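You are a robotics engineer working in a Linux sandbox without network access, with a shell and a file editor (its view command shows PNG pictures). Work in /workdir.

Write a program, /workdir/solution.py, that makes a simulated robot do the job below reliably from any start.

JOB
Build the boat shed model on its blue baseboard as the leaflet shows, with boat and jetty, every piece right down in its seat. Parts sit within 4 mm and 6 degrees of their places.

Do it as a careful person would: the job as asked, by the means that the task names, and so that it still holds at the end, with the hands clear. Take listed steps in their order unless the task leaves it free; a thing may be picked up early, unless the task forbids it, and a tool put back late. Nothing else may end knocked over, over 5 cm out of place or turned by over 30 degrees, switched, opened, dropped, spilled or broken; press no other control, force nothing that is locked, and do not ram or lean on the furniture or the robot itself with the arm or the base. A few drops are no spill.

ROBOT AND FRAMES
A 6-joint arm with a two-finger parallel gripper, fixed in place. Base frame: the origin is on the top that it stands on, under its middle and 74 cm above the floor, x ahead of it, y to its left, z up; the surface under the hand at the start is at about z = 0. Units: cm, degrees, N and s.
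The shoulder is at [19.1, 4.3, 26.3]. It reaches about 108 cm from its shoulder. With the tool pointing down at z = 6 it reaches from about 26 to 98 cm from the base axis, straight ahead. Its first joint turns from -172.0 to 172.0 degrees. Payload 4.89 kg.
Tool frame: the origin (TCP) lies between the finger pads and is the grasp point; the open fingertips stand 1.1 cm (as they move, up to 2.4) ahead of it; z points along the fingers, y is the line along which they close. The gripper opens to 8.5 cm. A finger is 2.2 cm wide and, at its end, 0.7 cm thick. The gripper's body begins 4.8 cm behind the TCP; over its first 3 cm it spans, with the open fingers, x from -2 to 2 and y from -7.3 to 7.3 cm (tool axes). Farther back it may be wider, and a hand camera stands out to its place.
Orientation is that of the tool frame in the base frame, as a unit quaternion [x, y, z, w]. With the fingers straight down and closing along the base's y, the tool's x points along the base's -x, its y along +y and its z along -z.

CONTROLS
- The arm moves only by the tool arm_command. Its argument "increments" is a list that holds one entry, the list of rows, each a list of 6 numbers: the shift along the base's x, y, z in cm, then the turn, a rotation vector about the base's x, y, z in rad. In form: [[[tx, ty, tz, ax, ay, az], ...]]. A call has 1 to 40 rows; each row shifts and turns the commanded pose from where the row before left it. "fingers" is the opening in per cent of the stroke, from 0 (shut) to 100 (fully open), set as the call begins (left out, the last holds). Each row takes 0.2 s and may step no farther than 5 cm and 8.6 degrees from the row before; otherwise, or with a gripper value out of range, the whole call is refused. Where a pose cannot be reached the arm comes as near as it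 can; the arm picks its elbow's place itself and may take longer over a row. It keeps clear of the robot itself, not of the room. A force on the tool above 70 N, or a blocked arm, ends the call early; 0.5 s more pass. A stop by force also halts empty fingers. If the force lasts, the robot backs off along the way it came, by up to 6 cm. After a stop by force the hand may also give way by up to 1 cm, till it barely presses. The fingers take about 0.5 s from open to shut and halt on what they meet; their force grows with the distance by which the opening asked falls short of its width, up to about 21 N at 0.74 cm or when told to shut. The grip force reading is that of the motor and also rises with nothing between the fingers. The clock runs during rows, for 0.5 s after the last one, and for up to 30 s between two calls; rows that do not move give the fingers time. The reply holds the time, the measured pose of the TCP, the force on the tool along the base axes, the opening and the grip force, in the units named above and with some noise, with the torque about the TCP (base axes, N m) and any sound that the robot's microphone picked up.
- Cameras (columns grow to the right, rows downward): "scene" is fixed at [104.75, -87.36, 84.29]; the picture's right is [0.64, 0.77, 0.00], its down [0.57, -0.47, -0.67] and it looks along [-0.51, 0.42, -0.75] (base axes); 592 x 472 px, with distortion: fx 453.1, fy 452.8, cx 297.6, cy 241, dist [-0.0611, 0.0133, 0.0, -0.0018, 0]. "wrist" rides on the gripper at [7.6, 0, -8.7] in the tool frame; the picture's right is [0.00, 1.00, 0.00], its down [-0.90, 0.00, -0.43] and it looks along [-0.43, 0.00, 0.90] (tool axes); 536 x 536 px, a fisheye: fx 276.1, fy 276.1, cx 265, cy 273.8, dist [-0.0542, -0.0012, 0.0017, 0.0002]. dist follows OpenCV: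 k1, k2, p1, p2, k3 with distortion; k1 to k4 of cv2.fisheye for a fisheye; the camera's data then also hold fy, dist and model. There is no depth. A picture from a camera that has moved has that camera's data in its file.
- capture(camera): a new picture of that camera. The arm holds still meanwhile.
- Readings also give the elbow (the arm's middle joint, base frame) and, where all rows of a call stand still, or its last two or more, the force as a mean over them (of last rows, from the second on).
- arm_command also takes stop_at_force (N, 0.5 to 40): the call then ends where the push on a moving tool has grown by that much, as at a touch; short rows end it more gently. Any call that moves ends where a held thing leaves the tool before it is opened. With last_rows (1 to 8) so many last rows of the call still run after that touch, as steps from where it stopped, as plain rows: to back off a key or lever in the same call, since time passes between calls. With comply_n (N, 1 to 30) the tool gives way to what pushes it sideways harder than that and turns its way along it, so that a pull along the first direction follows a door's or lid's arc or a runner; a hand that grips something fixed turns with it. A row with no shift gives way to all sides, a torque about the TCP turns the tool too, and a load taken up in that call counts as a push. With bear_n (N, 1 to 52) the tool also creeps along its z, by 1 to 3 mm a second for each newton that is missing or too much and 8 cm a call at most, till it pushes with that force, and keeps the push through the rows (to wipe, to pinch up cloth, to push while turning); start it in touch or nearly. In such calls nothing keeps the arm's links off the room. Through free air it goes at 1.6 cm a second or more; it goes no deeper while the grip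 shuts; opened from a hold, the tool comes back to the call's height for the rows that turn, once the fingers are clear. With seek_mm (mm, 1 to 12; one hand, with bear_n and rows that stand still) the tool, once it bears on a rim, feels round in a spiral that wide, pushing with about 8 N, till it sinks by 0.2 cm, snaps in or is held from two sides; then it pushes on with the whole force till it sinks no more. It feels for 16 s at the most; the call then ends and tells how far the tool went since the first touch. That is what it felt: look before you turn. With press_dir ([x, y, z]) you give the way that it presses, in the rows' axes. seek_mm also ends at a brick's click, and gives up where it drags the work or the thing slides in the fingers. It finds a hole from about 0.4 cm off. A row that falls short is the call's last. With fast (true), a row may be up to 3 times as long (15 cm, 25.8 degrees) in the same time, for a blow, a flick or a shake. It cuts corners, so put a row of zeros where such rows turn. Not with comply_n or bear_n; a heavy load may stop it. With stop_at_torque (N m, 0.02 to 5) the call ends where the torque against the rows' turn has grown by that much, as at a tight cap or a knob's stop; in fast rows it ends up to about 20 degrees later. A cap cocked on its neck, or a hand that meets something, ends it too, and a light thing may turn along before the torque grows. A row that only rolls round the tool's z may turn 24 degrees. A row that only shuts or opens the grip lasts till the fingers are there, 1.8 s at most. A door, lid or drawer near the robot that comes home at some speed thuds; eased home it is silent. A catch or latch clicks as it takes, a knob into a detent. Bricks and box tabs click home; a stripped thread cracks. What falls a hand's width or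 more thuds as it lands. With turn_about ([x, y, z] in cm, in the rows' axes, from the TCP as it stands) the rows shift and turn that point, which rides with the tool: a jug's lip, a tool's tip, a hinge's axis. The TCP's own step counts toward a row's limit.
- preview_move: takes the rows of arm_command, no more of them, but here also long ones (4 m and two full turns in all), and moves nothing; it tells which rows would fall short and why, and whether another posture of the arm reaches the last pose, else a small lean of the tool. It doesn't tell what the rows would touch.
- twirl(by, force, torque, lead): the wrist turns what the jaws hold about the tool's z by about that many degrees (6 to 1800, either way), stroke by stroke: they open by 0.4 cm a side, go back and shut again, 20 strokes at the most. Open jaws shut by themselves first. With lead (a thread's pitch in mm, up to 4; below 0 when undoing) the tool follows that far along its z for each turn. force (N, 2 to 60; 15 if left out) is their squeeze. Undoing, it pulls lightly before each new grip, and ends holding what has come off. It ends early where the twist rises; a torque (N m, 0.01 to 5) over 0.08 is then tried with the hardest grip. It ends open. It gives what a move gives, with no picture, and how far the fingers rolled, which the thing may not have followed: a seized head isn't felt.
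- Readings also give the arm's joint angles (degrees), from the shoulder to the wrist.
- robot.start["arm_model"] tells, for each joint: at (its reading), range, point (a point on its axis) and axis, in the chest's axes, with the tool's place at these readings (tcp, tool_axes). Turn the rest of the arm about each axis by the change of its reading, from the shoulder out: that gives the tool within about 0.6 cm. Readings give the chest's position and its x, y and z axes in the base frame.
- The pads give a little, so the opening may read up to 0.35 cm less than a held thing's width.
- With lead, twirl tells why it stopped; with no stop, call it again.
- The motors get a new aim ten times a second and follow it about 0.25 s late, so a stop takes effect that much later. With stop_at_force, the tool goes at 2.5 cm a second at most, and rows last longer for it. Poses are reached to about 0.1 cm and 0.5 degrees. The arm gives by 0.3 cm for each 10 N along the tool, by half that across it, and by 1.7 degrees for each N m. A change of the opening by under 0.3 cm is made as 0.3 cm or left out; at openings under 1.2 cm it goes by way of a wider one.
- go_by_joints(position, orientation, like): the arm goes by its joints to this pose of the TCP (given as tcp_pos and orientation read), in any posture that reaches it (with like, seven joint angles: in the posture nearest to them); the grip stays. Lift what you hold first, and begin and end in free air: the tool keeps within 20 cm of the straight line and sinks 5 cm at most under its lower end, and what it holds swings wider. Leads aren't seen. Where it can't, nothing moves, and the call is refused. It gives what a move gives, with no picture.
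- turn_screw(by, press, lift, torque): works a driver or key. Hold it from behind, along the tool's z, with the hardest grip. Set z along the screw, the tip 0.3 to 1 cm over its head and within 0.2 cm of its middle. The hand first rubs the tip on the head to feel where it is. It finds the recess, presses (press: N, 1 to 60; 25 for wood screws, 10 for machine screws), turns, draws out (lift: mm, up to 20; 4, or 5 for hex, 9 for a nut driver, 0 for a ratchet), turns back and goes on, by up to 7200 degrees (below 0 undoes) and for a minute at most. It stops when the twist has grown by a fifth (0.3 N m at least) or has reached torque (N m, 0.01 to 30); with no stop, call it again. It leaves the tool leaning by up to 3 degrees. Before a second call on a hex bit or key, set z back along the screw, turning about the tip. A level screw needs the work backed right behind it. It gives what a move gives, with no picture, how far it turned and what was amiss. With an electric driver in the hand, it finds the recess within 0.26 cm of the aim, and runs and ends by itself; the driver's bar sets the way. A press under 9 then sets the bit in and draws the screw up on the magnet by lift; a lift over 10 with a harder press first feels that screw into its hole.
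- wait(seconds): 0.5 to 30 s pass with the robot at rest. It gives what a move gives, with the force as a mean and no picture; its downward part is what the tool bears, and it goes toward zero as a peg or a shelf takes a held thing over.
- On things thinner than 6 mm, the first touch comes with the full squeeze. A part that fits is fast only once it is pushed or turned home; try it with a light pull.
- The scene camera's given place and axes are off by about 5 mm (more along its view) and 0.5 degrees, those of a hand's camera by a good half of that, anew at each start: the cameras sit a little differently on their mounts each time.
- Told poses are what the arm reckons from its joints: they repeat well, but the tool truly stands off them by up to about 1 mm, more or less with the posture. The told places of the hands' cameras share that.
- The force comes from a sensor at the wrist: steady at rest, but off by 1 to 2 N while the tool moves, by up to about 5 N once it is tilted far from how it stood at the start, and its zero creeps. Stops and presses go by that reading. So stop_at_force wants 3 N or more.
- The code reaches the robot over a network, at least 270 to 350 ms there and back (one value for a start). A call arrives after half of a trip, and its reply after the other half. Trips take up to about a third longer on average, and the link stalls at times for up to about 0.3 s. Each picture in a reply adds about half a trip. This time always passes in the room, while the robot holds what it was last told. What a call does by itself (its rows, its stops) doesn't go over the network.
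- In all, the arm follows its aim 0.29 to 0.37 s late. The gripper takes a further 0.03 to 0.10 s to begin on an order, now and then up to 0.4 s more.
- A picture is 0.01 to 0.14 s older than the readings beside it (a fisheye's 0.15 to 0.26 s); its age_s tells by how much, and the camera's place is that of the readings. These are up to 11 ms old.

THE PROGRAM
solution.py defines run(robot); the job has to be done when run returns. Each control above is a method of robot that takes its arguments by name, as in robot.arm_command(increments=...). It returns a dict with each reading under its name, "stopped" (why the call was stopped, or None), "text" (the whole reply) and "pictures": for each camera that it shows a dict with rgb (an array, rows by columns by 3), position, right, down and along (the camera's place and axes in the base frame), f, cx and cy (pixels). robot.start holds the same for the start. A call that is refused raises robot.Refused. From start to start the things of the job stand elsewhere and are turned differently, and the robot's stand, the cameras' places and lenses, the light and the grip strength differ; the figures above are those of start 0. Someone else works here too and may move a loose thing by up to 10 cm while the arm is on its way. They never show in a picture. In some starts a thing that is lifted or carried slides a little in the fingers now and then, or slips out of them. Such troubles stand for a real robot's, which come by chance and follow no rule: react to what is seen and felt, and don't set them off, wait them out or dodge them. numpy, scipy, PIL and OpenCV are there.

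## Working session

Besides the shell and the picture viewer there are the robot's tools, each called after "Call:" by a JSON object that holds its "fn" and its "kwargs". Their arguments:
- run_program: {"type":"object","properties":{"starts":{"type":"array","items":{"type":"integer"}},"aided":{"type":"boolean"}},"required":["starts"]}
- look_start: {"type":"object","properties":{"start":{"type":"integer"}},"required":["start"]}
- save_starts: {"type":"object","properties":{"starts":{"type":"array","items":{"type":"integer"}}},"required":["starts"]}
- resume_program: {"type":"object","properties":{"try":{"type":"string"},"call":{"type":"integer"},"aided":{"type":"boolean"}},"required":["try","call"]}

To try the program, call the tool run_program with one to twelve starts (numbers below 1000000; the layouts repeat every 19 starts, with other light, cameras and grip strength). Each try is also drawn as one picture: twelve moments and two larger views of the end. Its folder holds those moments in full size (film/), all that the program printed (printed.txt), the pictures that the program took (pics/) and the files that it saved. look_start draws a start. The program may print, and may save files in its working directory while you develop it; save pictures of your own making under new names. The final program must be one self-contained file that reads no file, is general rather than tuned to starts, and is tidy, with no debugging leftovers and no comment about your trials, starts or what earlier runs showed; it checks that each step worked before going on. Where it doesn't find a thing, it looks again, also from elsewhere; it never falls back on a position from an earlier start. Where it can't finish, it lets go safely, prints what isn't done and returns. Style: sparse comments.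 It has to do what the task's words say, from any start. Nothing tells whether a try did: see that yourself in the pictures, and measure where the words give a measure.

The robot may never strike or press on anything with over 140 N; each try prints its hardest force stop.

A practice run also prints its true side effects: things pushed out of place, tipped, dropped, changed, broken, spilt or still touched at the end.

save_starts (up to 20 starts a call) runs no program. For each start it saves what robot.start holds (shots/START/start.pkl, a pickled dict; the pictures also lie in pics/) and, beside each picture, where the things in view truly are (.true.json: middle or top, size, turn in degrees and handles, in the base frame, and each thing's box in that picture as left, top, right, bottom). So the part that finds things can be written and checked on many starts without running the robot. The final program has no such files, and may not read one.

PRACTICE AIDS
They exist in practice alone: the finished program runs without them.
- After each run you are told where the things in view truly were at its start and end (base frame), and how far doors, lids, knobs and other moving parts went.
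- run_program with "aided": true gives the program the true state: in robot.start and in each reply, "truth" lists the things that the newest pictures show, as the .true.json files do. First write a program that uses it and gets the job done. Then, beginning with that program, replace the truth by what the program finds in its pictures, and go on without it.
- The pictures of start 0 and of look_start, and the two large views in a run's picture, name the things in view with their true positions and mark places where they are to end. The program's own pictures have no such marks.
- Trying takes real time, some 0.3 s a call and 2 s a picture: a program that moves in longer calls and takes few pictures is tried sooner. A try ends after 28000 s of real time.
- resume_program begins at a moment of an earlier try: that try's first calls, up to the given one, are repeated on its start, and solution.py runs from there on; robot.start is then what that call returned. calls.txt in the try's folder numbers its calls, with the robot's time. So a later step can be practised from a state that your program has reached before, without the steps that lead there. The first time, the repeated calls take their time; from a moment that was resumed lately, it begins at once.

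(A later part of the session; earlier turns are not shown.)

```bash
cd /workdir && cat src/d_arm.py
```

```text
# ---------------------------------------------------------------- the arm

def upright(pos, yaw):
    """Tool pose with the fingers straight down and the camera's side toward the given heading."""
    return frame(spin(EZ * np.radians(yaw)) @ np.diag([1.0, -1.0, -1.0]), pos)


def leaning(pos, toward, lean, yaw):
    """The same, with the fingertips swung toward a level direction."""
    return frame(spin(np.cross(toward, EZ) * np.radians(lean)) @ upright(pos, yaw)[:3, :3], pos)


def backed(tool, by):
    return tool @ at(z=-by)


def too_flat(tool):
    return tool[2, 2] > -0.52


class Arm:
    FOLDED = 162.0

    def __init__(self, robot):
        self.robot = robot
        self.mount = np.eye(4)
        model = robot.start["arm_model"]
        pts, side = np.array(model["point"]), np.array(model["axis"][1])
        flat = pts - np.outer(pts @ side, side)
        self.shoulder = pts[0] + robot.start["chest position"]
        self.upper, self.fore = np.linalg.norm(flat[3] - flat[1]), np.linalg.norm(flat[4] - flat[3])
        self.sideways = (pts[5] - pts[0]) @ side
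        self.wrist = abs((pts[6] - pts[5]) @ np.array(model["axis"][5]))
        self.length = (np.array(model["tcp"]) - pts[5]) @ np.array(model["axis"][6])
        self.read(robot.start)
        self.aim = self.pose

    def read(self, reply):
        self.pose = frame(Rotation.from_quat(reply["orientation"]).as_matrix(), reply["tcp_pos"])
        self.gap = reply["finger_gap"]
        self.force = np.array(reply["force"], float)
        self.last = reply  #D
        return reply["stopped"]

    def outward(self, pos):
        return unit((pos - self.shoulder) * (1, 1, 0))

    def _wrist(self, pose):
        """The first joint's angle, and the places of the last two wrist joints and the forearm's end."""
        top = pose[:3, 3] - self.length * pose[:3, 2] - self.shoulder
        first = np.arctan2(top[1], top[0]) - np.arcsin(min(1.0, self.sideways / np.hypot(*top[:2])))
        side = np.array([-np.sin(first), np.cos(first), 0])
        knee = top - self.wrist * unit(np.cross(pose[:3, 2], side))
        return first, top, knee, knee - self.sideways * side

    def posture(self, pose):
        """First joint, elbow bend and last joint for a tool pose; the bend is 0 when out of reach."""
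        first, top, knee, end = self._wrist(pose)
        a, b = self.upper, self.fore
        bend = np.arccos(np.clip((end @ end - a * a - b * b) / (2 * a * b), -1, 1))
        last = np.arctan2(np.cross(knee - top, pose[:3, 0]) @ pose[:3, 2], (knee - top) @ pose[:3, 0])
        return np.degrees([first, bend, last])

    def reaches(self, pose, bend=9.0):
        _, elbow, last = self.posture(pose)
        return bend < elbow < self.FOLDED and abs(last) < 172

    def drawn_in(self, pose, bend=9.0):
        out = self.outward(pose[:3, 3])
        for _ in range(300):
            elbow = self.posture(pose)[1]
            if bend < elbow < self.FOLDED:
                break
            pose = shifted(pose, out * (0.2 if elbow > 90 else -0.2))
        return pose

    def links(self, pose):
        """Points along the axes of the wrist's housings and the near half of the forearm."""
        _, top, knee, end = self._wrist(pose)
        bones = ((top + 8 * pose[:3, 2], top), (top, knee - 2 * unit(top - knee)),
                 (knee, end - 2 * unit(knee - end)), (end, 0.75 * end))
        return self.shoulder + np.vstack([np.linspace(a, b, 8) for a, b in bones])

    def _split(self, pose):
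        """The tool's lean as a rotation vector, and its heading unwrapped for the last joint."""
        axis = np.cross(-EZ, pose[:3, 2])
        lean = unit(axis) * np.arctan2(np.linalg.norm(axis), -pose[2, 2])
        first, _, last = self.posture(pose)
        about = first + 180 - last
        return lean, about + wrap(heading(spin(-lean) @ pose[:3, 0]) - about)

    def path(self, here, goal, step=3.6, turn=7.0):
        (lean0, yaw0), (lean1, yaw1) = self._split(here), self._split(goal)
        swing = np.hypot(yaw1 - yaw0, np.degrees(np.linalg.norm(lean1 - lean0))) * 1.1
        n = int(max(1, np.ceil(apart(here, goal)[0] / step), np.ceil(swing / turn)))
        poses = []
        for s in np.arange(1, n + 1) / n:
            rot = spin(lean0 + s * (lean1 - lean0)) @ upright((0, 0, 0), yaw0 + s * (yaw1 - yaw0))[:3, :3]
            poses.append(self.drawn_in(frame(rot, here[:3, 3] + s * (goal[:3, 3] - here[:3, 3])), 7))
        return poses

    def allows(self, poses):
        """Whether the arm can run through the poses without meeting the robot itself."""
        poses = [self.pose] + poses[::-(len(poses) // 40 + 1)][::-1]
        rows = [np.r_[b[:3, 3] - a[:3, 3], rotvec(b @ inv(a))].tolist() for a, b in zip(poses, poses[1:])]
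        text = self.robot.preview_move(increments=[rows])["text"]
        if "every row is in reach" not in text: log('preview', text[:200])  #D
        return "every row is in reach" in text

    def follow(self, poses, rest=2, gap=None, **options):
        """Runs through the poses and keeps track of the commanded one, which the arm meets to about a millimetre."""
        if gap is not None:
            options["fingers"] = float(np.clip(gap / 8.5 * 100, 0, 100))
        poses = poses + (poses or [self.aim])[-1:] * rest
        while poses:
            start, rows = self.aim, []
            while poses and len(rows) < 40:
                row = np.r_[poses[0][:3, 3] - self.aim[:3, 3], rotvec(poses[0] @ inv(self.aim))]
                parts = int(max(np.linalg.norm(row[:3]) / 4.9, np.linalg.norm(row[3:]) / 0.147)) + 1
                row = np.r_[(row[:3] / parts).round(2), (row[3:] / parts).round(3)]
                self.aim = frame(spin(row[3:]) @ self.aim[:3, :3], self.aim[:3, 3] + row[:3])
                rows.append(row.tolist())
                poses = poses[parts == 1:]
            stopped = self.read(self.robot.arm_command(increments=[rows], **options))
            if stopped:
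                way = unit(self.aim[:3, 3] - start[:3, 3])
                self.aim = shifted(self.aim, way * (way @ (self.pose - self.aim)[:3, 3]))
            far, turn = apart(self.aim, self.pose)
            if (stopped or not poses) and (far > 0.4 or turn > 2):
                log('aim reset', far, turn)  #D
                self.aim = self.pose
                stopped = stopped or "fell short"
            if stopped:
                log('stopped', stopped, self.force)  #D
                return stopped

    def go(self, goal, step=3.6, **options):
        return self.follow(self.path(self.pose, goal, step), **options)

    def slide(self, shift, step, rest=1, **options):
        """A straight shift without any turn."""
        n = max(1, int(np.ceil(np.linalg.norm(shift) / step - 1e-6)))
        return self.follow([shifted(self.aim, shift * (k + 1) / n) for k in range(n)], rest, **options)

    def trim(self, goal, keys, within):
        """Comes to the goal anew, from different sides, until points that ride with the tool are near enough."""
        want = apply(goal, keys)
        self.go(goal, 0.5)
        for k in range(8):
            have = apply(self.pose, keys)
            miss = (want - have) * (1, 1, 0)
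            if np.linalg.norm(miss, axis=1).max() < within + 0.006 * k:
                break
            turn = wrap(heading(want[1] - want[0]) - heading(have[1] - have[0]))
            goal = shifted(about(want.mean(0), at(yaw=turn / 2)) @ goal, miss.mean(0) / 2)
            self.follow([shifted(goal, apply(at(yaw=137 * k), (0.12, 0, 0.2))), goal])

    def grip(self, gap):
        self.follow([], 3, gap)

    def look(self):
        pic = self.robot.capture(camera="wrist")["pictures"]["wrist"]
        return View(pic, self.mount, [(hand_shape(round(self.gap, 1)), self.pose)])

    def look_scene(self):
        return View(self.robot.capture(camera="scene")["pictures"]["scene"])


class Room:
    """How high things stand at each place, for keeping the hand and what it holds clear of them."""
    CELL = 0.2

    def __init__(self, arm, bodies):
        self.arm = arm
        self.origin = arm.shoulder[:2] - 120
        self.map = np.zeros((1200, 1200), np.uint8)
        self.widened = {}
        solids = [apply(pose, s) for shape, pose in bodies for s in shape.solids]
        for solid in sorted(solids, key=lambda s: s[:, 2].max()):
            outline = cv2.convexHull(np.rint((solid[:, :2] - self.origin) / self.CELL * 8).astype(np.int32))
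            cv2.fillConvexPoly(self.map, outline, int(np.clip(solid[:, 2].max() * 10 + 0.5, 0, 255)), shift=3)

    def height(self, pts, margin=0.0):
        n = int(round(margin / self.CELL))
        if n not in self.widened:
            self.widened[n] = cv2.dilate(self.map, cv2.getStructuringElement(cv2.MORPH_ELLIPSE, (2 * n + 1,) * 2))
        cells = np.rint((pts[:, :2] - self.origin) / self.CELL).astype(int).clip(0, len(self.map) - 1)
        return self.widened[n][cells[:, 1], cells[:, 0]] / 10

    def clears(self, pts, margin, above=None):
        if (pts[:, 2] - self.height(pts, margin)).min() < (margin if above is None else above):
            return False
        on_stand = STAND.depth(pts) > -margin - 0.3
        on_column = (np.linalg.norm(pts[:, :2] - self.arm.shoulder[:2], axis=1) < 12) & (pts[:, 2] > 7)
        return not (on_stand | on_column).any()

    def admits(self, tool, gap, margin, load=None, above=None):
        links = self.arm.links(tool)
        if (links[:, 2] - self.height(links, 4.0)).min() < 4.7:
            return False
        if load is not None and not self.clears(apply(tool, load), margin, above):
            return False
        return self.clears(apply(tool, hand_skin(round(gap, 1))), margin, above)

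    def routes(self, goal, gap, load=None):
        """Lists of poses that lead up, across and down to the goal, the roomiest and most direct first."""
        arm, start = self.arm, self.arm.pose
        out = arm.outward(start[:3, 3]), arm.outward(goal[:3, 3])
        sidesteps = [((0, 0, 0), (0, 0, 0))] + [
            (apply(at(yaw=turn), out[0]) * far * first, apply(at(yaw=turn), out[1]) * far * (1 - first))
            for far in (6, 12) for turn in (0, 30, -30, 180) for first in (1, 0)]
        for margin, (leave, enter) in itertools.product((1.6, 0.6), sidesteps):
            here, there = shifted(start, leave), shifted(goal, enter)
            lead, tail = arm.path(start, here, 2)[1:], arm.path(there, goal, 2)[1:]
            if not all(self.admits(p, gap, 0.4, load) for p in lead + tail[:-1]):
                continue
            for z in max(start[2, 3], goal[2, 3]) + np.arange(0, 30, 2.0):
                top, over = (arm.drawn_in(raised(p, z)) for p in (here, there))
                across = arm.path(top, over)
                if all(self.admits(p, gap, margin, load) for p in across[:-1]):
                    up, down = arm.path(here, top, 2.5), arm.path(over, there, 2.5)
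                    if all(self.admits(p, gap, 0.0, load) for p in up + down):
                        yield lead + up + across + down + tail
                        break
                    if z > 30:
                        break


class Table:
    """The bare stretches of the table top, and some spots there for setting a part down."""
    CELL = 0.5

    def __init__(self, views, area, hub):
        grid = grid_over(area, self.CELL)
        self.origin = area[0]
        self.space = ndimage.distance_transform_edt(colour_maps(views, GREEN, grid, [0])[0] > 0.25) * self.CELL
        merit = np.minimum(self.space, 9) - 0.2 * np.abs(np.linalg.norm(grid - hub[:2], axis=2) - 65)
        self.spots = []
        for _ in range(10):
            self.spots.append(grid.reshape(-1, 2)[merit.argmax()])
            merit[np.linalg.norm(grid - self.spots[-1], axis=2) < 6] = -np.inf

    def bare(self, pts):
        cells = (pts[:, 1::-1] - self.origin[::-1]) / self.CELL
        return ndimage.map_coordinates(self.space, cells.T, order=0).min() > 1.5
```

```bash
cd /workdir && cat src/e_kit.py
```

```text
# ---------------------------------------------------------------- kinds of parts, their grips and the leaflet's steps
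# A colour is a range of each of the three channels of View.tint.

BLUE = (-0.08, 0.02), (0.16, 0.28), (0.0, 0.75)
PINE = (0.24, 0.33), (-0.26, -0.08), (-0.8, 0.6)
TAN = (0.32, 0.43), (-0.45, -0.14), (-1.2, 0.6)
RED = (0.6, 1.3), (-0.15, 0.12), (-2.3, -0.1)
WHITE = (0.12, 0.2), (0.0, 0.14), (0.1, 1.1)
TEAK = (0.37, 0.62), (-0.3, 0.0), (-1.2, 0.35)
WALNUT = (0.26, 0.48), (-0.25, 0.06), (-2.1, 0.1)
GREEN = (-0.04, 0.04), (-0.05, 0.06), (-0.6, 0.4)
GROUND = (-0.08, 0.06), (-0.06, 0.28), (-0.7, 0.75)
BOARD_MARKS = [(BLUE, np.array([(0, 0, 3)] + [(x, y, 3) for x in (-13.5, -7, 7, 13.5) for y in (-9.3, -5, 0, 5, 9.3)]))]


class Grip:
    """A tool pose in a part's frame. A firm grip is good for seating the part, any other only for carrying it."""

    def __init__(self, tool, span, cost, firm=False):
        self.tool, self.cost, self.firm = tool, cost, firm
        self.axis, self.centre, self.width = span


def top_grip(centre, past, width, cost, flip, pitch=0.0, roll=0.0, skew=0.0, firm=True):
    tool = at(*centre) @ turned(EX, roll) @ turned(EY, pitch) @ upright((0, 0, 0), flip + skew)
    cost += abs(pitch) / 15 + abs(roll) / 3 + abs(skew) / 2
    grip = Grip(backed(tool, tip_ahead(width) - past), (EY, centre, width), cost, firm and not (roll or skew))
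    grip.desc = (centre, flip, pitch, roll, skew)  #D
    return grip


def plain_grips(width, *places):
    return [top_grip((x, 0, z), 0, width, cost + (0.4 if x * (90 - flip) < 0 else 0), flip, pitch)
            for x, z, cost in places for flip in (0, 180) for pitch in (0, -12, 12)]


def boat_grips():
    for x, flip, pitch, roll, skew in itertools.product(
            (-0.9, -2.2, 0.3, -3.4), (0, 180), range(-40, 41, 5), (0, -6, 6, -12, 12), (0, -8, 8)):
        low = 0.5 + 1.1 * np.sin(np.radians(abs(pitch))) + 2.2 * np.sin(np.radians(abs(roll)))
        past = (1.7 - low) / np.cos(np.radians(pitch))
        yield top_grip((x, 0, 1.7), past, 3.8, abs(x + 0.9) / 3, flip, pitch, roll, skew, x > -3 and abs(pitch) <= 15)


def jetty_grips():
    for x, flip, pitch, roll, skew in itertools.product(
            (0, -1.8, 1.8, -3.6, 3.6, -5.2, 5.2), (0, 180), range(-36, 37, 6), range(-25, 26, 5), (0, -8, 8)):
        past = 1.0 + 1.4 * np.sin(np.radians(abs(roll)))
        yield top_grip((x, 0, 3.4), past, 3.2, abs(x) / 3, flip, pitch, roll, skew, abs(x) < 2 and abs(pitch) <= 15)


def spread_out(pts, most):
    chosen = [pts[np.linalg.norm(pts[:, :2], axis=1).argmin()]]
    away = np.linalg.norm(pts - chosen[0], axis=1)
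    while len(chosen) < most and away.max() > 0.8:
        chosen.append(pts[away.argmax()])
        away = np.minimum(away, np.linalg.norm(pts - chosen[-1], axis=1))
    return np.array(chosen)


class Kind:
    """A kind of part.

    levels: heights at which it is sought by colour; foot, rack: how it is stored.
    grips: ways to take it upright; spans: (axis, centre, width) of faces to take it by in any stance.
    ups: its axes that point upward in a stance, grouped by how many new grips it takes to right it from there.
    keys: points that guide it into its seat; entry: how deep it goes in.
    """

    def __init__(self, name, shape, colour, levels, grips, spans, ups, keys, entry, foot=0.0, rack=None, period=180):
        self.name, self.shape, self.colour = name, shape, colour
        shape.colour = None if shape is BOAT else colour
        self.grips, self.spans = sorted(grips, key=lambda g: g.cost), spans
        self.keys, self.entry = np.array([(-keys, 0, 0), (keys, 0, 0)], float), entry
        self.foot, self.period = foot, period
        self.turns = [at(yaw=yaw) for yaw in range(0, 360, period)]
        self.rack = rack and Shape([box(-rack[0], rack[0], -rack[1], rack[1], -foot, rack[2] - foot)], creases=False)
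        self.inside, self.core = self._filled(levels, 24), self._filled(np.arange(0.25, shape.hi[2], 0.25), 60)
        self.stances = [(rank, self._standing(up)) for rank, group in enumerate([[EZ]] + ups) for up in group]

    def _filled(self, levels, most):
        xy = grid_over((np.floor(self.shape.lo[:2]), self.shape.hi[:2]), 0.25).reshape(-1, 2)
        pts = np.c_[np.tile(xy, (len(levels), 1)), np.repeat(levels, len(xy))]
        return spread_out(pts[self.shape.depth(pts) > 0.19], most)

    def _standing(self, up):
        turn = swing(up, EZ)
        return shifted(turn, -np.r_[apply(turn, self.shape.middle)[:2], apply(turn, self.shape.corners)[:, 2].min()])

    def rank(self, up):
        return max(self.stances, key=lambda stance: stance[1][2, :3] @ up)[0]

    def lookalikes(self):
        """Turns that leave the rough outline much as it is, without those that leave the part just as it is."""
        length, found = np.eye(3)[self.shape.size.argmax()], []
        for rot, roll in itertools.product(Rotation.create_group("O").as_matrix(), (0, 30, 60)):
            turn = about(self.core.mean(0), turned(length, roll) @ frame(rot))
            if ((self.shape.depth(apply(turn, self.core)) > -0.45).mean() > 0.75
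                    and all(apart(turn @ same, other)[1] > 5 for same in self.turns for other in found)):
                found.append(turn)
        return found

    @functools.lru_cache(maxsize=8)
    def odd_grips(self, up):
        """Grips for the part with this direction upward; the cheapest let the hand set it down nearest to upright."""
        up, grips = unit(np.array(up)), []
        for span, pitch, flip in itertools.product(self.spans, (0, -15, 15, -30, 30, -45, 45), (0, 180)):
            axis, centre, width = span
            if abs(axis @ up) > 0.8:
                continue
            top = unit(up - axis * (axis @ up))
            aim = frame(np.c_[np.cross(axis, top), axis, top]) @ turned(EY, pitch) @ upright((0, 0, 0), flip)
            rank, stance = next(((r, s) for r, s in self.stances if not too_flat(s @ aim)), (9, None))
            if rank > self.rank(up):
                continue
            corner = -1.1 * np.clip(3 * top @ aim[:3, 0], -1, 1)
            hand, tip = hand_skin(min(8.5, width + 0.7)), tip_ahead(width)
            pad = grid_over(((-1.05, tip - 3.5), (1.1, tip)), 0.1).reshape(-1, 2)
            for depth in (0.9, 0.65, 0.45, 0.3, 0.15, 0.05):
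                tool = at(*(centre - top * depth)) @ aim @ at(-corner, 0, -tip)
                away = unit(stance[2, :3] - axis * (axis @ stance[2, :3]))
                tool = shifted(tool, away * max(0, 0.3 - apply(stance @ tool, hand_skin(width))[:, 2].min()))
                area = 0.01 * min((self.shape.depth(apply(tool, np.insert(pad, 1, y, 1))) > 0).sum()
                                  for y in (0.1 - width / 2, width / 2 - 0.1))
                if area > 0.1 and all(self.shape.depth(apply(backed(tool, d), hand)).max() < -0.1 for d in (0, 2)):
                    lever = np.linalg.norm(centre - self.core.mean(0))
                    grips.append(Grip(tool, span, 20 + 8 * rank + 0.6 / area + lever / 8))
                    grips[-1].desc = (axis, centre, pitch, flip, depth, round(area, 2), rank)  #D
        return sorted(grips, key=lambda g: g.cost)


def spans(axis, width, xs, zs):
    return [(axis, np.array([x, 0, z]), width) for x in xs for z in zs]


def wall_kind(name, shape):
    corners = np.array([-1, 1]) * (shape.hi[0] - 0.45)
    return Kind(name, shape, RED, (2.6, 8.0), plain_grips(0.6, (0, 6.0, 0), (-1.5, 6.0, 1), (1.5, 6.0, 1)),
                spans(EY, 0.6, (-2.8, 0, 2.8), (7.4,)) + spans(EZ, 7.2, corners, (4.8,)), [[EX, -EX], [EY, -EY]],
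                3, 1.2, 0.5, (6.5, 2.8, 1.5))


SOCKET_DEPTH = 2.0
BEAM_LEVEL = 9.5 - SOCKET_DEPTH
TRUSS_LEVEL = BEAM_LEVEL + 1.2
BAR_UPS = [[EX, -EX], [EY, -EY, -EZ]]
BAR_PLACES = (-7.5, -5, -2.5, 2.5, 5, 7.5)

jetty = Kind("jetty", JETTY, TEAK, (3.5,), jetty_grips(),
             spans(EY, 3.2, (-3, 0, 3), (3.4,)) + spans(EZ, 0.8, (-2, 0, 2), (3.4,)), BAR_UPS, 5, 2.0)
rowing_boat = Kind("boat", BOAT, WHITE, (2.0,), boat_grips(),
                   spans(EY, 3.7, (-2.2, -1, 0), (1.2,)) + spans(EZ, 2.3, (-2.2, 0), (1.15,)),
                   [[EX], [EY, -EY, -EZ]], 2.5, 0.7, period=360)
door_wall, window_wall = wall_kind("door wall", DOOR_WALL), wall_kind("window wall", WINDOW_WALL)
post = Kind("post", POST, PINE, (2.6, 4.6, 6.6, 9.1), plain_grips(1.4, (0, 7.2, 0), (0, 8.5, 1)),
            [span for axis in (EX, EY) for span in spans(axis, 1.4, (0,), (1.5, 3.2, 4.9, 6.6, 8.3))],
            [[EX, -EX, EY, -EY]], 0.7, SOCKET_DEPTH, 0.4, (2.8, 2.8, 1.8), period=90)
beam = Kind("beam", BEAM, TAN, (0.9,), plain_grips(1.8, *[(x, 0.25, abs(x) / 3) for x in (0, -2, 2, -4, 4)]),
            spans(EY, 1.8, BAR_PLACES, (0.6,)) + spans(EZ, 1.2, BAR_PLACES, (0.6,)), BAR_UPS, 10, 2.1)
roof_truss = Kind("truss", TRUSS, PINE, (0.9, 2.4, 3.9, 5.4),
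                  plain_grips(1.4, (0, 3.4, 0), (0, 4.2, 0.3), (0, 4.9, 1.2), (-2.3, 3.6, 1.5), (2.3, 3.6, 1.5)),
                  spans(EY, 1.4, (-5.5, 0, 5.5), (0.9, 2.2)) + spans(EX, 7.9, (0,), (4.05, 4.2, 4.35)), [[EY, -EY]],
                  6, 0.9, 0.4, (9.8, 3.0, 0.8))
roof_purlin = Kind("purlin", PURLIN, WALNUT, (1.5,),
                   plain_grips(1.2, *[(x, 0.35, abs(x) / 3) for x in (-2.6, 2.6, -4, 4, -5.5, 5.5, -7, 7)]),
                   spans(EY, 1.2, BAR_PLACES, (0.95,)) + spans(EZ, 1.9, BAR_PLACES, (0.95,)), BAR_UPS, 10, 1.8)
BOAT_MARKS = [(TAN, np.array([(x, y, 1.9) for x in (-3.4, 0.5) for y in (-0.8, 0, 0.8)])),
              (GROUND, np.array([(x, y, 0) for x in (-5, 0, 5) for y in (-4.5, 4.5)]))]

# Seats in the baseboard's frame, in the leaflet's order.
STEPS = ([(jetty, at(6.2, -7.4, -2.0)), (rowing_boat, at(3.43, 2.5, 0)), (door_wall, at(-10, 2.5, -1.2, 90))]
         + [(window_wall, at(x, 8.5, -1.2)) for x in (-5, 5)]
         + [(post, at(x, y, -SOCKET_DEPTH)) for x, y in SOCKETS]
         + [(beam, at(0, y, BEAM_LEVEL)) for y in (8.5, -3.5)]
         + [(roof_truss, at(x, 2.5, TRUSS_LEVEL, 90)) for x in (-10, 0, 10)]
         + [(roof_purlin, at(0, 2.5 + y, TRUSS_LEVEL + z)) for y, z in ((4.6, 2.6), (-4.6, 2.6), (0, 5.4))])
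KINDS = [roof_truss, beam, roof_purlin, door_wall, window_wall, post, jetty, rowing_boat]
```

```bash
cd /workdir && sed -n 1,360p src/f_job.py
```

```text
# ---------------------------------------------------------------- the job

class Failed(Exception):
    pass


class NotFound(Exception):
    pass


Plan = collections.namedtuple("Plan", "cost turn grip gap direct")

# Rounds of viewpoints: distance from the first joint, angle from the baseboard's bearing, turn of the hand.
STATIONS = (((34, 22, 90), (36, -6, -50), (58, 18, 80), (78, 14, 60), (96, 14, 140), (96, -4, -140), (78, -6, -70)),
            ((88, 4, -110), (70, 4, 0), (46, 6, 130), (40, 28, 20), (58, 24, -60), (96, -12, 140), (96, 20, -140)),
            ((50, -25, -90), (75, -22, -120), (100, -18, 150), (100, 25, -150), (70, 30, 120)))


class Part:
    def __init__(self, kind, pose):
        self.kind, self.pose = kind, pose
        self.step, self.seat = None, None

    @property
    def middle(self):
        return apply(self.pose, self.kind.shape.middle)

    @property
    def footing(self):
        """A level frame at its middle, x along its longest level extent."""
        axes = self.pose[:2, :3] * self.kind.shape.size
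        return at(*self.middle, heading(axes[:, np.linalg.norm(axes, axis=0).argmax()]))


def level(pose, z):
    return at(*pose[:2, 3], z, yaw_of(pose))


class Builder:
    def __init__(self, robot):
        self.arm = Arm(robot)
        self.home = self.arm.pose
        self.board, self.table = None, None
        self.parts, self.racks, self.missing = [], [], []
        self.held, self.hold, self.gripped, self.width, self.direct = None, None, None, 0.0, False
        self.board_in_doubt, self.model_in_doubt = False, False
        self.setbacks, self.rng = 0, np.random.default_rng(0)

    # -------- what is where

    def bodies(self, without=None):
        for part in self.seated():
            part.pose = self.board @ part.seat
        if self.held:
            self.held.pose = self.arm.pose @ self.hold
        return [(p.kind.shape, p.pose) for p in self.parts if p is not without]

    def fixtures(self):
        return self.racks + ([] if self.board is None else [(BOARD, self.board)])

    def surroundings(self, part=None):
        return self.bodies(part) + self.fixtures() + [(STAND, np.eye(4))]

    def room(self, without=None):
        return Room(self.arm, self.bodies(without or self.held) + self.fixtures())

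    def seated(self):
        return [p for p in self.parts if p.seat is not None]

    def loose(self, kind):
        return [p for p in self.parts if p.kind is kind and p.seat is None]

    def wanted(self, kind):
        return sum(k is kind for k, _ in STEPS) - sum(p.kind is kind for p in self.parts)

    def steps_left(self):
        return [k for k in range(len(STEPS)) if not any(p.step == k for p in self.seated())]

    def built_height(self):
        return 3 + max([0.7] + [p.seat[2, 3] + p.kind.shape.hi[2] for p in self.seated()])

    def lose(self, part, why):
        self.bodies()
        self.parts.remove(part)
        self.missing.append(part)
        if part is self.held:
            self.held = None
        raise Failed(f"the {part.kind.name} {why}")

    # -------- getting about

    def check_grip(self):
        if self.held and self.arm.gap < self.width / 2:
            self.model_in_doubt = True
            self.lose(self.held, "slipped out of the fingers")

    def checked(self, stopped):
        self.check_grip()
        if stopped:
            raise Failed("the hand was held up on its way")

    def travel(self, *goals, gap=None):
        """Goes to the first of the goals to which there is a clear way, and tells its number."""
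        arm, room = self.arm, self.room()
        load = apply(self.hold, self.held.kind.shape.skin) if self.held else None
        for k, goal in enumerate(goals):
            for poses in itertools.islice(room.routes(goal, max(arm.gap, gap or 0), load), 5):
                if arm.allows(poses):
                    self.checked(arm.follow(poses, gap=gap))
                    return k
        raise Failed("there is no clear way for the hand")

    def vantage(self, pos, height, turn):
        """A pose over a place with the camera's side turned away from the robot's by turn; it leans to reach far."""
        out = self.arm.outward(pos)
        for lean in range(0, 31, 5):
            pose = leaning((pos[0], pos[1], height), out, lean, heading(out) + 180 + turn)
            if self.arm.posture(pose)[1] > 20:
                break
        return self.arm.drawn_in(pose, 20)

    def look_from(self, pos, height, turn):
        out = self.arm.outward(pos)
        self.travel(*[self.vantage(pos + out * far, height + far / 2, turn) for far in (0, 6, 12)],
                    gap=None if self.held else 8.5)
        return self.arm.look()

    def look_around(self, pos, height):
        """Views of a place from four sides."""
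        out = self.arm.outward(pos)
        return [self.look_from(pos - apply(at(yaw=turn), out) * 7, height, turn) for turn in (135, 45, -45, -135)]

    def rise(self):
        """Straight up, till the hand and what it holds are above the model."""
        arm = self.arm
        lowest = arm.pose[2, 3] - 2.5
        if self.held:
            lowest = apply(arm.pose @ self.hold, self.held.kind.shape.corners)[:, 2].min()
        if lowest < self.built_height() + 1.5:
            arm.go(shifted(arm.pose, EZ * (self.built_height() + 2 - lowest)), 1.0)

    # -------- finding the baseboard

    def board_in(self, view, area):
        """The baseboard's pose, with whatever is built on it, as one view shows it."""
        fits = []
        for _, x, y, yaw in spot([view], BOARD_MARKS, area, 1, step=0.5):
            for turn, dx, dy in itertools.product((0, 180), (0, -2, 2), (0, -2, 2)):
                guess = at(x, y, 3, yaw + turn) @ at(dx, dy)
                others = [(p.kind.shape, p.pose if p.seat is None else guess @ p.seat) for p in self.parts]
                if self.board is None or abs(wrap(yaw_of(guess) - yaw_of(self.board))) < 90:
                    fits.append(Fit([view], BOARD, guess, (2, 2, 0.5, 0.6, 0.6, 4), others, (1.6, 1.6, 0.3, 0, 0, 5)))
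        best = max(fits, key=lambda f: f.score, default=None)
        if best: log('  board_in', best.pose, best.score, best.count)  #D
        if best and best.score > 0.7 and best.count > 200:
            return level(best.pose, 3)

    def find_board(self):
        arm = self.arm
        first = heading(arm.outward(arm.pose[:3, 3]))
        for turn in (0, 35, 70, -35):
            seen = spot([arm.look_scene()], BOARD_MARKS, around(arm.shoulder, 105), 1, step=0.5)
            places = [np.array([x, y, 0]) for merit, x, y, _ in seen if merit > 0.45]
            for place in places + [arm.shoulder + apply(at(yaw=first + turn), (55, 0, 0))]:
                board = self.board_in(self.look_from(place, 36, 0), around(arm.pose[:3, 3], 40))
                if board is not None:
                    return board
        raise Failed("the baseboard was not found")

    def regain_board(self):
        for turn in (0, 90, -90, 150):
            view = self.look_from(self.board[:3, 3], 34, turn)
            board = self.board if self.check_board(view) else self.board_in(view, around(self.board[:3, 3], 16))
            if board is not None:
                self.board, self.board_in_doubt = board, False
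                return
        raise Failed("the baseboard was not found again")

    def check_board(self, view):
        fit = Fit([view], BOARD, level(self.board, 3), (1, 1, 0.1, 0.15, 0.15, 2), self.bodies(), (0.8, 0.8, 0, 0, 0, 2))
        log('  board', inv(self.board) @ fit.pose, fit.score, fit.count, fit.support[[0, 1, 5]])  #D
        if fit.score > 0.55 and fit.support[:2].min() > 0.38:
            self.board = fit.pose
            return True

    def calibrate(self):
        arm = self.arm
        for _ in range(4):
            self.board, views = self.find_board(), []
            for turn, pitch in ((-125, 0), (-45, 22), (40, -12), (125, 10)):
                self.travel(self.vantage(self.board[:3, 3], 18, turn) @ turned(EY, pitch))
                views.append(arm.look())
            fits = [Fit([v], BOARD, self.board, (1, 1, 0.5, 0.6, 0.6, 2), span=(0.8, 0.8, 0.5, 0, 0, 1.5))
                    for v in views]
            log('calib fits', np.array([f.score for f in fits]))  #D
            if min(f.score for f in fits) > 0.6:
                self.board, rms = calibrate(views, BOARD, self.board, arm.mount)
                log('calib', self.board, rms, offset(np.eye(4), arm.mount))  #D
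                if rms < 0.35:
                    return
                arm.mount[:] = np.eye(4)
        raise Failed("the hand's camera could not be aligned on the baseboard")

    # -------- finding parts

    def credit(self, views, kind, fit, others):
        """How far the edges and the colour bear out a fit; above 1 it is trusted."""
        seen, right = np.sum([v.share(kind.colour, apply(fit.pose, kind.inside), others) for v in views], 0)
        tint = right / max(seen, 3)
        credit = min(fit.score / 0.6, fit.support[:2].min() / 0.42, tint / 0.45, fit.count / 40)
        if credit > 0.75: log('  cand', kind.name, fit.pose, fit.score, fit.count, fit.support[:2], tint, credit)  #D
        return credit

    def taken(self, kind, pose):
        pts = apply(pose, kind.inside)
        return any((shape.depth(apply(inv(where), pts)) > -0.15).mean() > 0.25
                   for shape, where in self.bodies() + [(BOARD, self.board)])

    def rest_of(self, views):
        return [view.without(self.bodies()) for view in views]

    def upright_fits(self, views, kind, area):
        """Fits at the places where the colour suggests a part that stands as it was stored."""
        marks = [(kind.colour, kind.inside + EZ * kind.foot)] + (BOAT_MARKS if kind is rowing_boat else [])
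        turns, play = ((0, 30, 60), 15) if kind is post else ((0,), 5)
        others, fits = self.surroundings(), []
        for _, x, y, yaw in spot(self.rest_of(views), marks, area, self.wanted(kind) + 4, max(180, kind.period)):
            poses = [at(x, y, kind.foot, yaw + turn) for turn in turns]
            fits += [Fit(views, kind.shape, pose, (1, 1, 0.08, 0.2, 0.2, 10), others, (0.8, 0.8, 0, 0, 0, play))
                     for pose in poses if not self.taken(kind, pose)]
        return fits

    def slanted_fits(self, views, kind, area):
        """Fits for a part that may lie in any way on the table or on other things."""
        shape, others, room = kind.shape, self.surroundings(), self.room()
        levers = np.linalg.norm(np.cross((shape.corners - shape.middle)[:, None], np.eye(3)), axis=2).max(0)
        span = np.r_[0.6, 0.6, 0.6, np.minimum(18, np.degrees(0.7 / levers))]

        def fitted(pose, span):
            return Fit(views, shape, pose, span * 2, others, span, pose @ at(*shape.middle))

        def rests(pose, within):
            pts = apply(pose, shape.skin)
            return pts[:, 2].min() > -within and (pts[:, 2] - room.height(pts, 0.4)).min() < within

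        poses = tumble(self.rest_of(views), kind.colour, kind.core, [stance[:3, :3] for _, stance in kind.stances],
                       area, self.built_height() + 10, max(0.3, (area[1] - area[0]).max() / 250))
        poses = [pose @ turn for pose in itertools.islice((p for p in poses if rests(p, 2.2)), 5) for turn in kind.lookalikes]
        fits = sorted((fitted(p, span) for p in poses if not self.taken(kind, p)), key=lambda f: -f.evidence)
        fits = [fitted(f.pose, span / 2) for f in fits[:6]]
        for fit in fits:
            if kind is beam and fit.pose[2, 2] < 0:
                fit.pose = fit.pose @ about(shape.middle, turned(EX, 180))
        return [f for f in fits if rests(f.pose, 1.6) and apply(f.pose, shape.corners)[:, 2].min() > -0.4]

    def adopt(self, views, kind, fits):
        """Adds the parts that the best fits show, as far as any of the kind are wanted. Tells whether it added any."""
        known = len(self.parts)
        for fit in sorted(fits, key=lambda f: -f.evidence):
            if (self.wanted(kind) and fit.count > 150 and not self.taken(kind, fit.pose)
                    and self.credit(views, kind, fit, self.surroundings()) > 1):
                self.parts.append(Part(kind, fit.pose))
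                if kind.rack and tilt_of(fit.pose) < 2 and abs(fit.pose[2, 3] - kind.foot) < 0.2:
                    self.racks.append((kind.rack, fit.pose))
                log('found', kind.name, fit.pose, fit.score)  #D
        return len(self.parts) > known

    def gather(self, views, area, fallen):
        """Adds the wanted parts that the views show. Tells whether all parts are known now."""
        for kind in KINDS:
            while self.wanted(kind):
                fits = self.upright_fits(views, kind, area) + (self.slanted_fits(views, kind, area) if fallen else [])
                if not self.adopt(views, kind, fits):
                    break
        return not any(map(self.wanted, KINDS))

    def survey(self, fallen):
        """Looks over the table till every part is known."""
        arm, area = self.arm, around(self.board[:3, 3], 62)
        bearing = heading(arm.outward(self.board[:3, 3]))
        for stations in STATIONS:
            views = [self.look_from(arm.shoulder + apply(at(yaw=bearing + aside), (radius, 0, 0)), 28, turn)
                     for radius, aside, turn in stations]
            self.table = self.table or Table(views, area, arm.shoulder)
            if self.gather(views, area, fallen):
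                return

    def forget_moved(self, views, place):
        """Forgets the loose parts near a place that the views no longer show."""
        for part in [p for p in self.parts if p.seat is None and np.linalg.norm((p.middle - place)[:2]) < 15]:
            others = self.surroundings(part)
            fit = Fit(views, part.kind.shape, part.pose, (0.2, 0.2, 0.05, 0.3, 0.3, 2), others, pivot=part.footing)
            if fit.count > 150 and self.credit(views, part.kind, fit, others) < 0.7:
                log('forgot', part.kind.name, part.pose, fit.score)  #D
                self.parts.remove(part)

    def regain(self, part):
        """Looks for a part round the place where it was last, then everywhere."""
        for height in (24, 30):
            views = self.look_around(part.middle, height)
            self.forget_moved(views, part.middle)
            if self.gather(views, around(part.middle, 22), fallen=True):
                break
        else:
            self.survey(fallen=True)
        self.missing.clear()

    def refit(self, part, view):
        kind, others = part.kind, self.surroundings(part)
        lean = 0.15 if tilt_of(part.pose) < 1.5 else 0.5
        fit = Fit([view], kind.shape, part.pose, (1, 1, 0.05, lean, lean, 6), others, (1, 1, 0, 0, 0, 5), part.footing)
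        log('refit', kind.name, inv(part.pose) @ fit.pose, fit.score, fit.count, fit.support)  #D
        if self.credit([view], kind, fit, others) < 0.88:
            self.lose(part, "is not where it was")
        part.pose = fit.pose

    # -------- picking

    def opening(self, room, tool, width):
        """The widest opening with which the hand can come down to this grip, or None."""
        way = tool, backed(tool, 2), backed(tool, 4)
        if not too_flat(tool) and room.admits(tool, width, 0.2) and all(map(self.arm.reaches, way)):
            gaps = (min(8.5, width + extra) for extra in (2.2, 1.3, 0.7))
            return next((gap for gap in gaps if all(room.admits(p, gap, 0.2) for p in way)), None)

    def targets(self, room, kind, hold, width, seat):
        """The seat's equivalent turns that the hand can serve, each with how far above the seat it has to let go."""
        for turn in kind.turns:
            tool = self.board @ seat @ turn @ inv(hold)
            if self.arm.reaches(tool, 20):
                for short in np.arange(0, 1.05 if kind is post else 0.05, 0.1):
                    if room.admits(shifted(tool, EZ * short), width + 0.6, 0.2, above=0.1):
                        yield seat @ turn, short
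                        break

    def ranked(self, part, seat, grips, turns):
        """The grips that the hand can reach, best first. After setbacks the order is shuffled somewhat."""
        room, found = self.room(part), []
        for grip in grips + [None]:
            found.sort(key=lambda plan: plan.cost)
            while found and (grip is None or found[0].cost < grip.cost):
                yield found.pop(0)
            for turn in turns if grip else ():
                tool = part.pose @ turn @ grip.tool
                gap = self.opening(room, tool, grip.width)
                if gap:
                    direct = grip.firm and any(self.targets(room, part.kind, inv(grip.tool), grip.width, seat))
                    cost = grip.cost + abs(self.arm.posture(tool)[2]) / 900 + 0.3 * (gap < grip.width + 1)
                    cost += 3 * (not direct) + self.rng.uniform(0, 0.4) * max(0, self.setbacks - 1)
                    found.append(Plan(cost, turn, grip, gap, direct))

    def plans(self, part, seat):
        kind = part.kind
        yield from self.ranked(part, seat, kind.grips, kind.turns[:max(1, len(kind.turns) // 2)])
        yield from self.ranked(part, seat, kind.odd_grips(tuple(part.pose[2, :3].round(2))), kind.turns[:1])

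    def plan(self, part, seat):
        arm = self.arm
```

```bash
cd /workdir && sed -n 361,700p src/f_job.py
```

```text
        for plan in itertools.islice(self.plans(part, seat), 24):
            tool = part.pose @ plan.turn @ plan.grip.tool
            above = arm.drawn_in(shifted(tool, EZ * 12 + arm.outward(tool[:3, 3]) * 8))
            if arm.allows(arm.path(arm.pose, above, 20, 45) + [backed(tool, 4), backed(tool, -0.2)]):
                return plan

    def clear_of(self, part, tool):
        """The tool drawn back along its axis till the fingers are off the part."""
        while part.kind.shape.depth(apply(inv(part.pose) @ tool, hand_skin(0.0))).max() > -1.3:
            tool = backed(tool, 0.3)
        return tool

    def hovers(self, part, tool, gap, lowest):
        """Poses over a grip from which the camera sees the part."""
        room, near, out = self.room(), self.clear_of(part, tool), self.arm.outward(tool[:3, 3])
        for rise in np.arange(max(0.3, lowest - near[2, 3]), 30):
            pose = self.arm.drawn_in(shifted(near, EZ * rise))
            if room.admits(pose, gap, 0.8):
                break
        return [pose] + [self.arm.drawn_in(shifted(pose, out * far)) for far in (3, 6)]

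    def hook(self, tip, aside, turn):
        """The least leaning pose that brings the open hand's outer fingertip to a place just over the table."""
        out = self.arm.outward(tip)
        toward = apply(at(yaw=aside), out)
        for lean in range(0, 50, 2):
            pose = leaning((tip[0], tip[1], 1.4 + np.sin(np.radians(lean))), toward, lean, heading(toward) + turn)
            outer = np.sign(pose[:3, 1] @ out)
            pose = pose @ turned(EX, -6 * outer) @ at(0, -4.6 * outer, -tip_ahead(8.5))
            if self.arm.reaches(pose):
                return pose

    def strokes(self, part):
        """Hand poses for drawing a part inward by its far side, the best stroke first."""
        full, rest = self.room(), self.room(part)
        outline, found = apply(part.pose, part.kind.shape.skin) * (1, 1, 0), []
        length, side = part.footing[:3, :2].T
        side = side * np.sign(side @ self.arm.outward(part.middle))
        for x, aside, turn in itertools.product((0, -1.5, 1.5, -3, 3, -4, 4), (-30, 30, -45, 45, -60, 60), (0, 180)):
            for far in np.arange(2.0, 4.6, 0.25):
                tip = part.middle * (1, 1, 0) + length * x + side * far
                first = self.hook(tip, aside, turn)
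                if first is None or full.admits(first, 8.5, 0.2, above=0.1):
                    break
            else:
                continue
            way, poses = -unit(side * 10 + length * x), []
            for pull in np.arange(0, 8 - abs(x) / 2, 0.5):
                pose = self.hook(tip + way * pull, aside, turn)
                if pose is None or not rest.admits(pose, 8.5, 0.4, above=0.1) or rest.height(outline + way * pull, 2.0).any():
                    break
                poses.append(pose)
            if len(poses) > 6:
                found.append((abs(x) - len(poses) / 2 - tilt_of(poses[0]) / 5, poses))
                log('stroke',x,aside,turn,far,len(poses),180-tilt_of(poses[0]),180-tilt_of(poses[-1]),self.arm.posture(poses[0]).round(),found[-1][0])  #D
        return [poses for _, poses in sorted(found, key=lambda f: f[0])]

    def rake(self, part):
        """Draws a part that lies on the table, but out of reach of a grip, toward the robot."""
        arm = self.arm
        self.refit(part, self.look_from(part.middle, max(16, self.built_height() + 4), 150))
        strokes = self.strokes(part) if part.middle[2] < 2.1 else []
        if not strokes:
            self.lose(part, "lies where the hand cannot take it")
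        first, *rest = strokes[0]
        log('rake', first, rest[-1], len(rest))  #D
        self.travel(arm.drawn_in(shifted(first, EZ * 3)), gap=8.5)
        if not arm.go(first, 0.4, stop_at_force=6):
            arm.follow(rest, stop_at_force=8)
            arm.slide(unit(first[:3, 3] - rest[-1][:3, 3]) * 0.6, 0.3)
        self.lose(part, "was drawn nearer")

    def pick(self, part, plan):
        arm, (_, turn, grip, gap, direct) = self.arm, plan
        log('plan', part.kind.name, grip.desc, gap, direct)  #D
        for lowest in (self.built_height() + 4, 0):
            goals = self.hovers(part, part.pose @ turn @ grip.tool, max(gap, 6.0), lowest)
            if lowest or apart(goals[0], arm.pose)[0] > 3:
                self.travel(*goals, gap=max(gap, 6.0))
                self.refit(part, arm.look())
        tool = part.pose @ turn @ grip.tool
        near = self.clear_of(part, tool)
        self.checked(arm.go(arm.drawn_in(raised(near, max(near[2, 3], arm.pose[2, 3]))), gap=gap, rest=3))
        if arm.follow(arm.path(arm.pose, near, 0.5) + arm.path(near, tool, 0.5), stop_at_force=6):
            arm.go(near, 0.5)
            self.lose(part, "could not be reached without touching something")
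        hold = inv(arm.pose) @ part.pose @ turn
        arm.grip(0)
        log('gripped', arm.gap, arm.force, inv(grip.tool) @ inv(hold))  #D
        if abs(arm.gap - grip.width) > 0.4:
            arm.grip(gap)
            arm.go(near, 0.5)
            self.lose(part, "was missed by the fingers")
        across = hold[:3, :3] @ grip.axis
        turn = swing(across, EY * np.sign(across[1]))
        squared = about(EZ * (tip_ahead(grip.width) - 1), turn) @ hold
        self.held, self.width, tilt = part, arm.gap, tilt_of(part.pose)
        self.hold = self.gripped = shifted(squared, -EY * apply(squared, grip.centre)[1])
        self.checked(arm.go(arm.drawn_in(shifted(arm.aim, (part.pose[:3, 2] if tilt < 20 else EZ) * 3.0)), 0.5))
        if tilt > 2 or apart(turn, np.eye(4))[1] > 3:
            self.measure_hold([self.hold, hold])

    # -------- carrying and setting down

    def pads(self):
        """The place between the pads, with y across them and z as near to straight down as that allows."""
        tool = self.arm.pose @ at(z=tip_ahead(self.width) - 1)
        return tool @ turned(EY, np.degrees(np.arctan2(-tool[2, 0], -tool[2, 2])))

    def measure_hold(self, guesses):
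        """Finds how the part sits in the fingers when it may have shifted or turned in any way."""
        part, view, pads = self.held, self.arm.look(), self.pads()
        fits = [Fit([view], part.kind.shape, self.arm.pose @ guess, (0.3, 0.2, 0.4, 3, 4, 3), self.surroundings(part),
                    (0.5, 0.4, 0.8, 6, 8, 4), pads) for guess in guesses]
        fit = max(fits, key=lambda f: f.score)
        for f in fits: log('  measured', offset(pads, f.pose @ inv(part.pose) @ pads) * (1, 1, 1, 57, 57, 57), f.score, f.count)  #D
        if fit.score > 0.5:
            self.hold = self.gripped = inv(self.arm.pose) @ fit.pose

    def check_hold(self, view):
        """Follows the part as it slides down or swings between the pads."""
        part, pads, pose = self.held, self.pads(), self.arm.pose @ self.gripped
        steady, swung = (Fit([view], part.kind.shape, pose, (0.05, 0.08, 0.5, 0.15, pitch, 0.15),
                             self.surroundings(part), (0, 0.15, 1.0, 0, span, 0), pads) for pitch, span in ((0.35, 0), (4, 10)))
        for f in steady, swung: log('  hold', offset(pads, f.pose @ inv(pose) @ pads) * (1, 1, 1, 57, 57, 57), f.score, f.count, f.support[[0, 2, 4]])  #D
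        fit = swung if swung.score > steady.score and swung.support[4] > steady.support[4] + 0.2 else steady
        if fit.score > 0.5:
            self.hold = inv(self.arm.pose) @ fit.pose
            if fit is swung or apart(fit.pose, pose)[0] > 0.3:
                self.gripped = self.hold
                log('SLID')  #D

    def release(self):
        arm, part = self.arm, self.held
        self.bodies()
        arm.grip(self.width + 0.9)
        self.held = None
        arm.slide((self.clear_of(part, arm.aim) - arm.aim)[:3, 3], 0.6, rest=2)

    def places(self, seat):
        """Poses on the bare table in which the hand can leave its part, the best for a new grip first."""
        part, room = self.held, self.room()
        kind, found = part.kind, []
        for (rank, stance), (x, y) in itertools.product(kind.stances, self.table.spots):
            if len(found) > 15 or found and found[0][1] < rank:
                break
            for yaw in range(0, 360, 30):
                pose = at(x, y, 0, yaw) @ stance
                outline, tool = apply(pose, kind.shape.skin), shifted(pose @ inv(self.hold), EZ * 0.5)
                if self.opening(room, tool, self.width) and self.table.bare(outline) and not room.height(outline, 4).any():
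                    onward = next(self.plans(Part(kind, pose), seat), None)
                    found.append(((onward.cost if onward else 99) + abs(self.arm.posture(tool)[2]) / 200, rank, pose))
        log('places', [(round(c, 1), r) for c, r, _ in found])  #D
        return [pose for _, _, pose in sorted(found, key=lambda f: f[0])]

    def set_down(self, seat):
        """Leaves the held part on the table, as near to upright as the grip allows."""
        arm, part = self.arm, self.held
        places = self.places(seat)
        place = places[self.travel(*[shifted(p @ inv(self.hold), EZ * 3) for p in places[:8]])]
        self.measure_hold([self.hold])
        self.checked(arm.go(shifted(place @ inv(self.hold), EZ * 1.0), 0.5, stop_at_force=5))
        touched = arm.slide(-EZ * 2.2, 0.07, stop_at_force=4)
        self.check_grip()
        log('staged', inv(place) @ arm.pose @ self.hold, place, touched, arm.force)  #D
        if not touched:
            self.table.spots = [s for s in self.table.spots if np.linalg.norm(s - place[:2, 3]) > 3]
            raise Failed(f"there is no firm place to set the {part.kind.name} down")
        self.release()
        part.pose = place

    # -------- seating

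    def over(self, seat, height):
        return self.board @ at(z=height) @ seat @ inv(self.hold)

    def left(self, seat):
        """How far the held part's key points are above their places in the seat."""
        keys = self.held.kind.keys
        log('   left', (apply(inv(self.board) @ self.arm.pose @ self.hold, keys) - apply(seat, keys)).ravel(), self.arm.force)  #D
        return (apply(inv(self.board) @ self.arm.pose @ self.hold, keys) - apply(seat, keys))[:, 2]

    def observe(self):
        self.check_grip()
        view = self.arm.look()
        self.check_hold(view)
        if not self.check_board(view):
            self.board_in_doubt = True
            raise Failed("the baseboard is not where it was")

    def lower(self, seat, short, aside):
        """One try at putting the held part home; tells whether it went in."""
        arm, kind = self.arm, self.held.kind
        self.observe()
        arm.trim(self.over(seat @ at(*aside), kind.entry + 0.25), apply(self.hold, kind.keys), 0.05)
        arm.slide(-EZ * (self.left(seat).mean() - (short or -0.8)), 0.06, stop_at_force=6)
        left = self.left(seat).mean()
        if short + 0.15 < left < kind.entry - 0.3:
            arm.slide(-EZ * (left - (short or -0.8)), 0.06, stop_at_force=9)
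        self.observe()
        left = self.left(seat)
        if left.max() < short + 0.25:
            return True
        log('NOT IN')  #D
        self.checked(arm.slide(EZ * (kind.entry + 0.5 - left.min()), 0.3))

    def insert(self, step):
        arm, part = self.arm, self.held
        kind, seat = STEPS[step]
        targets = list(self.targets(self.room(), kind, self.hold, self.width, seat))
        if not targets:
            return self.set_down(seat)
        seat, short = min(targets, key=lambda t: t[1] + abs(arm.posture(self.over(t[0], 0))[2]) / 2000)
        log('insert', step, short)  #D
        self.travel(self.over(seat, max(self.built_height() - 3 - seat[2, 3], kind.entry) + 1.8))
        self.observe()
        self.checked(arm.go(raised(self.over(seat, 0), arm.pose[2, 3])))
        self.checked(arm.go(self.over(seat, kind.entry + 0.5), 0.4, stop_at_force=5))
        for aside in ((0, 0), (0, 0), (0.14, 0), (-0.14, 0), (0, 0.14), (0, -0.14)):
            if self.lower(seat, short, aside):
                break
        else:
            self.model_in_doubt = True
            raise Failed(f"the {kind.name} would not go into its seat")
        self.release()
        part.step, part.seat = step, seat
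        view = arm.look()
        if not (self.check_board(view) and self.sits(part, [view], (0.05, 0.05, 0.5, 0.3, 1, 0.5))):
            self.model_in_doubt = True

    def sits(self, part, views, sigma):
        """Whether the views show the part right down in its seat, as far as they show it."""
        seat, shape, others = self.board @ part.seat, part.kind.shape, self.surroundings(part)
        fit = max(Fit(views, shape, seat, (0.08, 0.08, 0.04, 0.4, 0.3, 0.5), others),
                  Fit(views, shape, seat, sigma, others, np.multiply(sigma, 1.6)), key=lambda f: f.evidence)
        off = np.linalg.norm(apply(fit.pose, part.kind.keys) - apply(seat, part.kind.keys), axis=1).max()
        log('  sits', part.kind.name, inv(seat) @ fit.pose, fit.score, fit.count, off)  #D
        return fit.count < 40 or fit.score > 0.45 and off < 0.35

    def covered(self, part):
        pts = apply(part.pose, part.kind.core)
        return (self.room(part).height(pts) > pts[:, 2].max() + 0.6).mean() > 0.15

    def inspect(self):
        """Checks, from four sides, the seated parts that are not built over."""
        views = self.look_around(self.board[:3, 3], self.built_height() + 9)
        if not any([self.check_board(view) for view in views]):
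            self.board_in_doubt = True
            raise Failed("the baseboard is not where it was")
        for part in sorted(self.seated(), key=lambda p: -p.step):
            if not self.covered(part) and not self.sits(part, views, (0.3, 0.3, 0.5, 1.5, 1.5, 1.5)):
                self.lose(part, "is not down in its seat")
        self.model_in_doubt = False

    def advance(self):
        """Does the next thing that the job needs."""
        self.check_grip()
        if self.board_in_doubt:
            return self.regain_board()
        if self.held and self.model_in_doubt:
            return self.set_down(STEPS[self.steps_left()[0]][1])
        if self.missing:
            return self.regain(self.missing[-1])
        if self.model_in_doubt:
            return self.inspect()
        step = self.steps_left()[0]
        kind, seat = STEPS[step]
        if self.held:
            return self.insert(step) if self.direct else self.set_down(seat)
        if not self.loose(kind):
            self.survey(fallen=True)
        if not self.loose(kind):
            raise NotFound(f"no {kind.name} was found")
        parts = sorted(self.loose(kind), key=lambda p: (tilt_of(p.pose) < 2, np.linalg.norm(p.middle - self.board[:3, 3])))
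        for part in parts:
            plan = self.plan(part, seat)
            if plan:
                self.direct = plan.direct
                return self.pick(part, plan)
        self.rake(parts[0])

    def build(self):
        self.calibrate()
        self.survey(fallen=False)
        fewest = len(STEPS)
        for _ in range(250):
            if not (self.steps_left() or self.model_in_doubt):
                return
            try:
                self.advance()
            except Failed as failure:
                log('TROUBLE', failure)  #D
                self.setbacks += 1
                if self.setbacks > 10:
                    raise
                self.rise()
            if len(self.steps_left()) < fewest:
                fewest, self.setbacks = len(self.steps_left()), 0
                self.model_in_doubt |= not fewest
        raise Failed("it took too many moves")

    def withdraw(self):
        """Puts down whatever the hand still holds and leaves the work clear."""
        arm = self.arm
        arm.aim = arm.pose
        self.rise()
        with contextlib.suppress(Failed):
            if self.held:
                self.set_down(STEPS[self.steps_left()[0]][1])
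        if self.held:
            arm.slide(-EZ * (arm.pose[2, 3] - 2), 0.3, stop_at_force=3)
            self.release()
        self.rise()
        with contextlib.suppress(Failed):
            self.travel(self.home, gap=8.5)


def run(robot):
    builder = Builder(robot)
    try:
        builder.build()
    except (Failed, NotFound, robot.Refused) as failure:
        print(f"Stopped: {failure}.")
    builder.withdraw()
    left = collections.Counter(STEPS[k][0].name for k in builder.steps_left())
    if left:
        print("Not in place:", ", ".join(f"{name} ({n})" for name, n in left.items()))
    elif builder.model_in_doubt:
        print("All parts are placed, but the finished model could not be checked.")
    else:
        print("The boat shed is built.")
```

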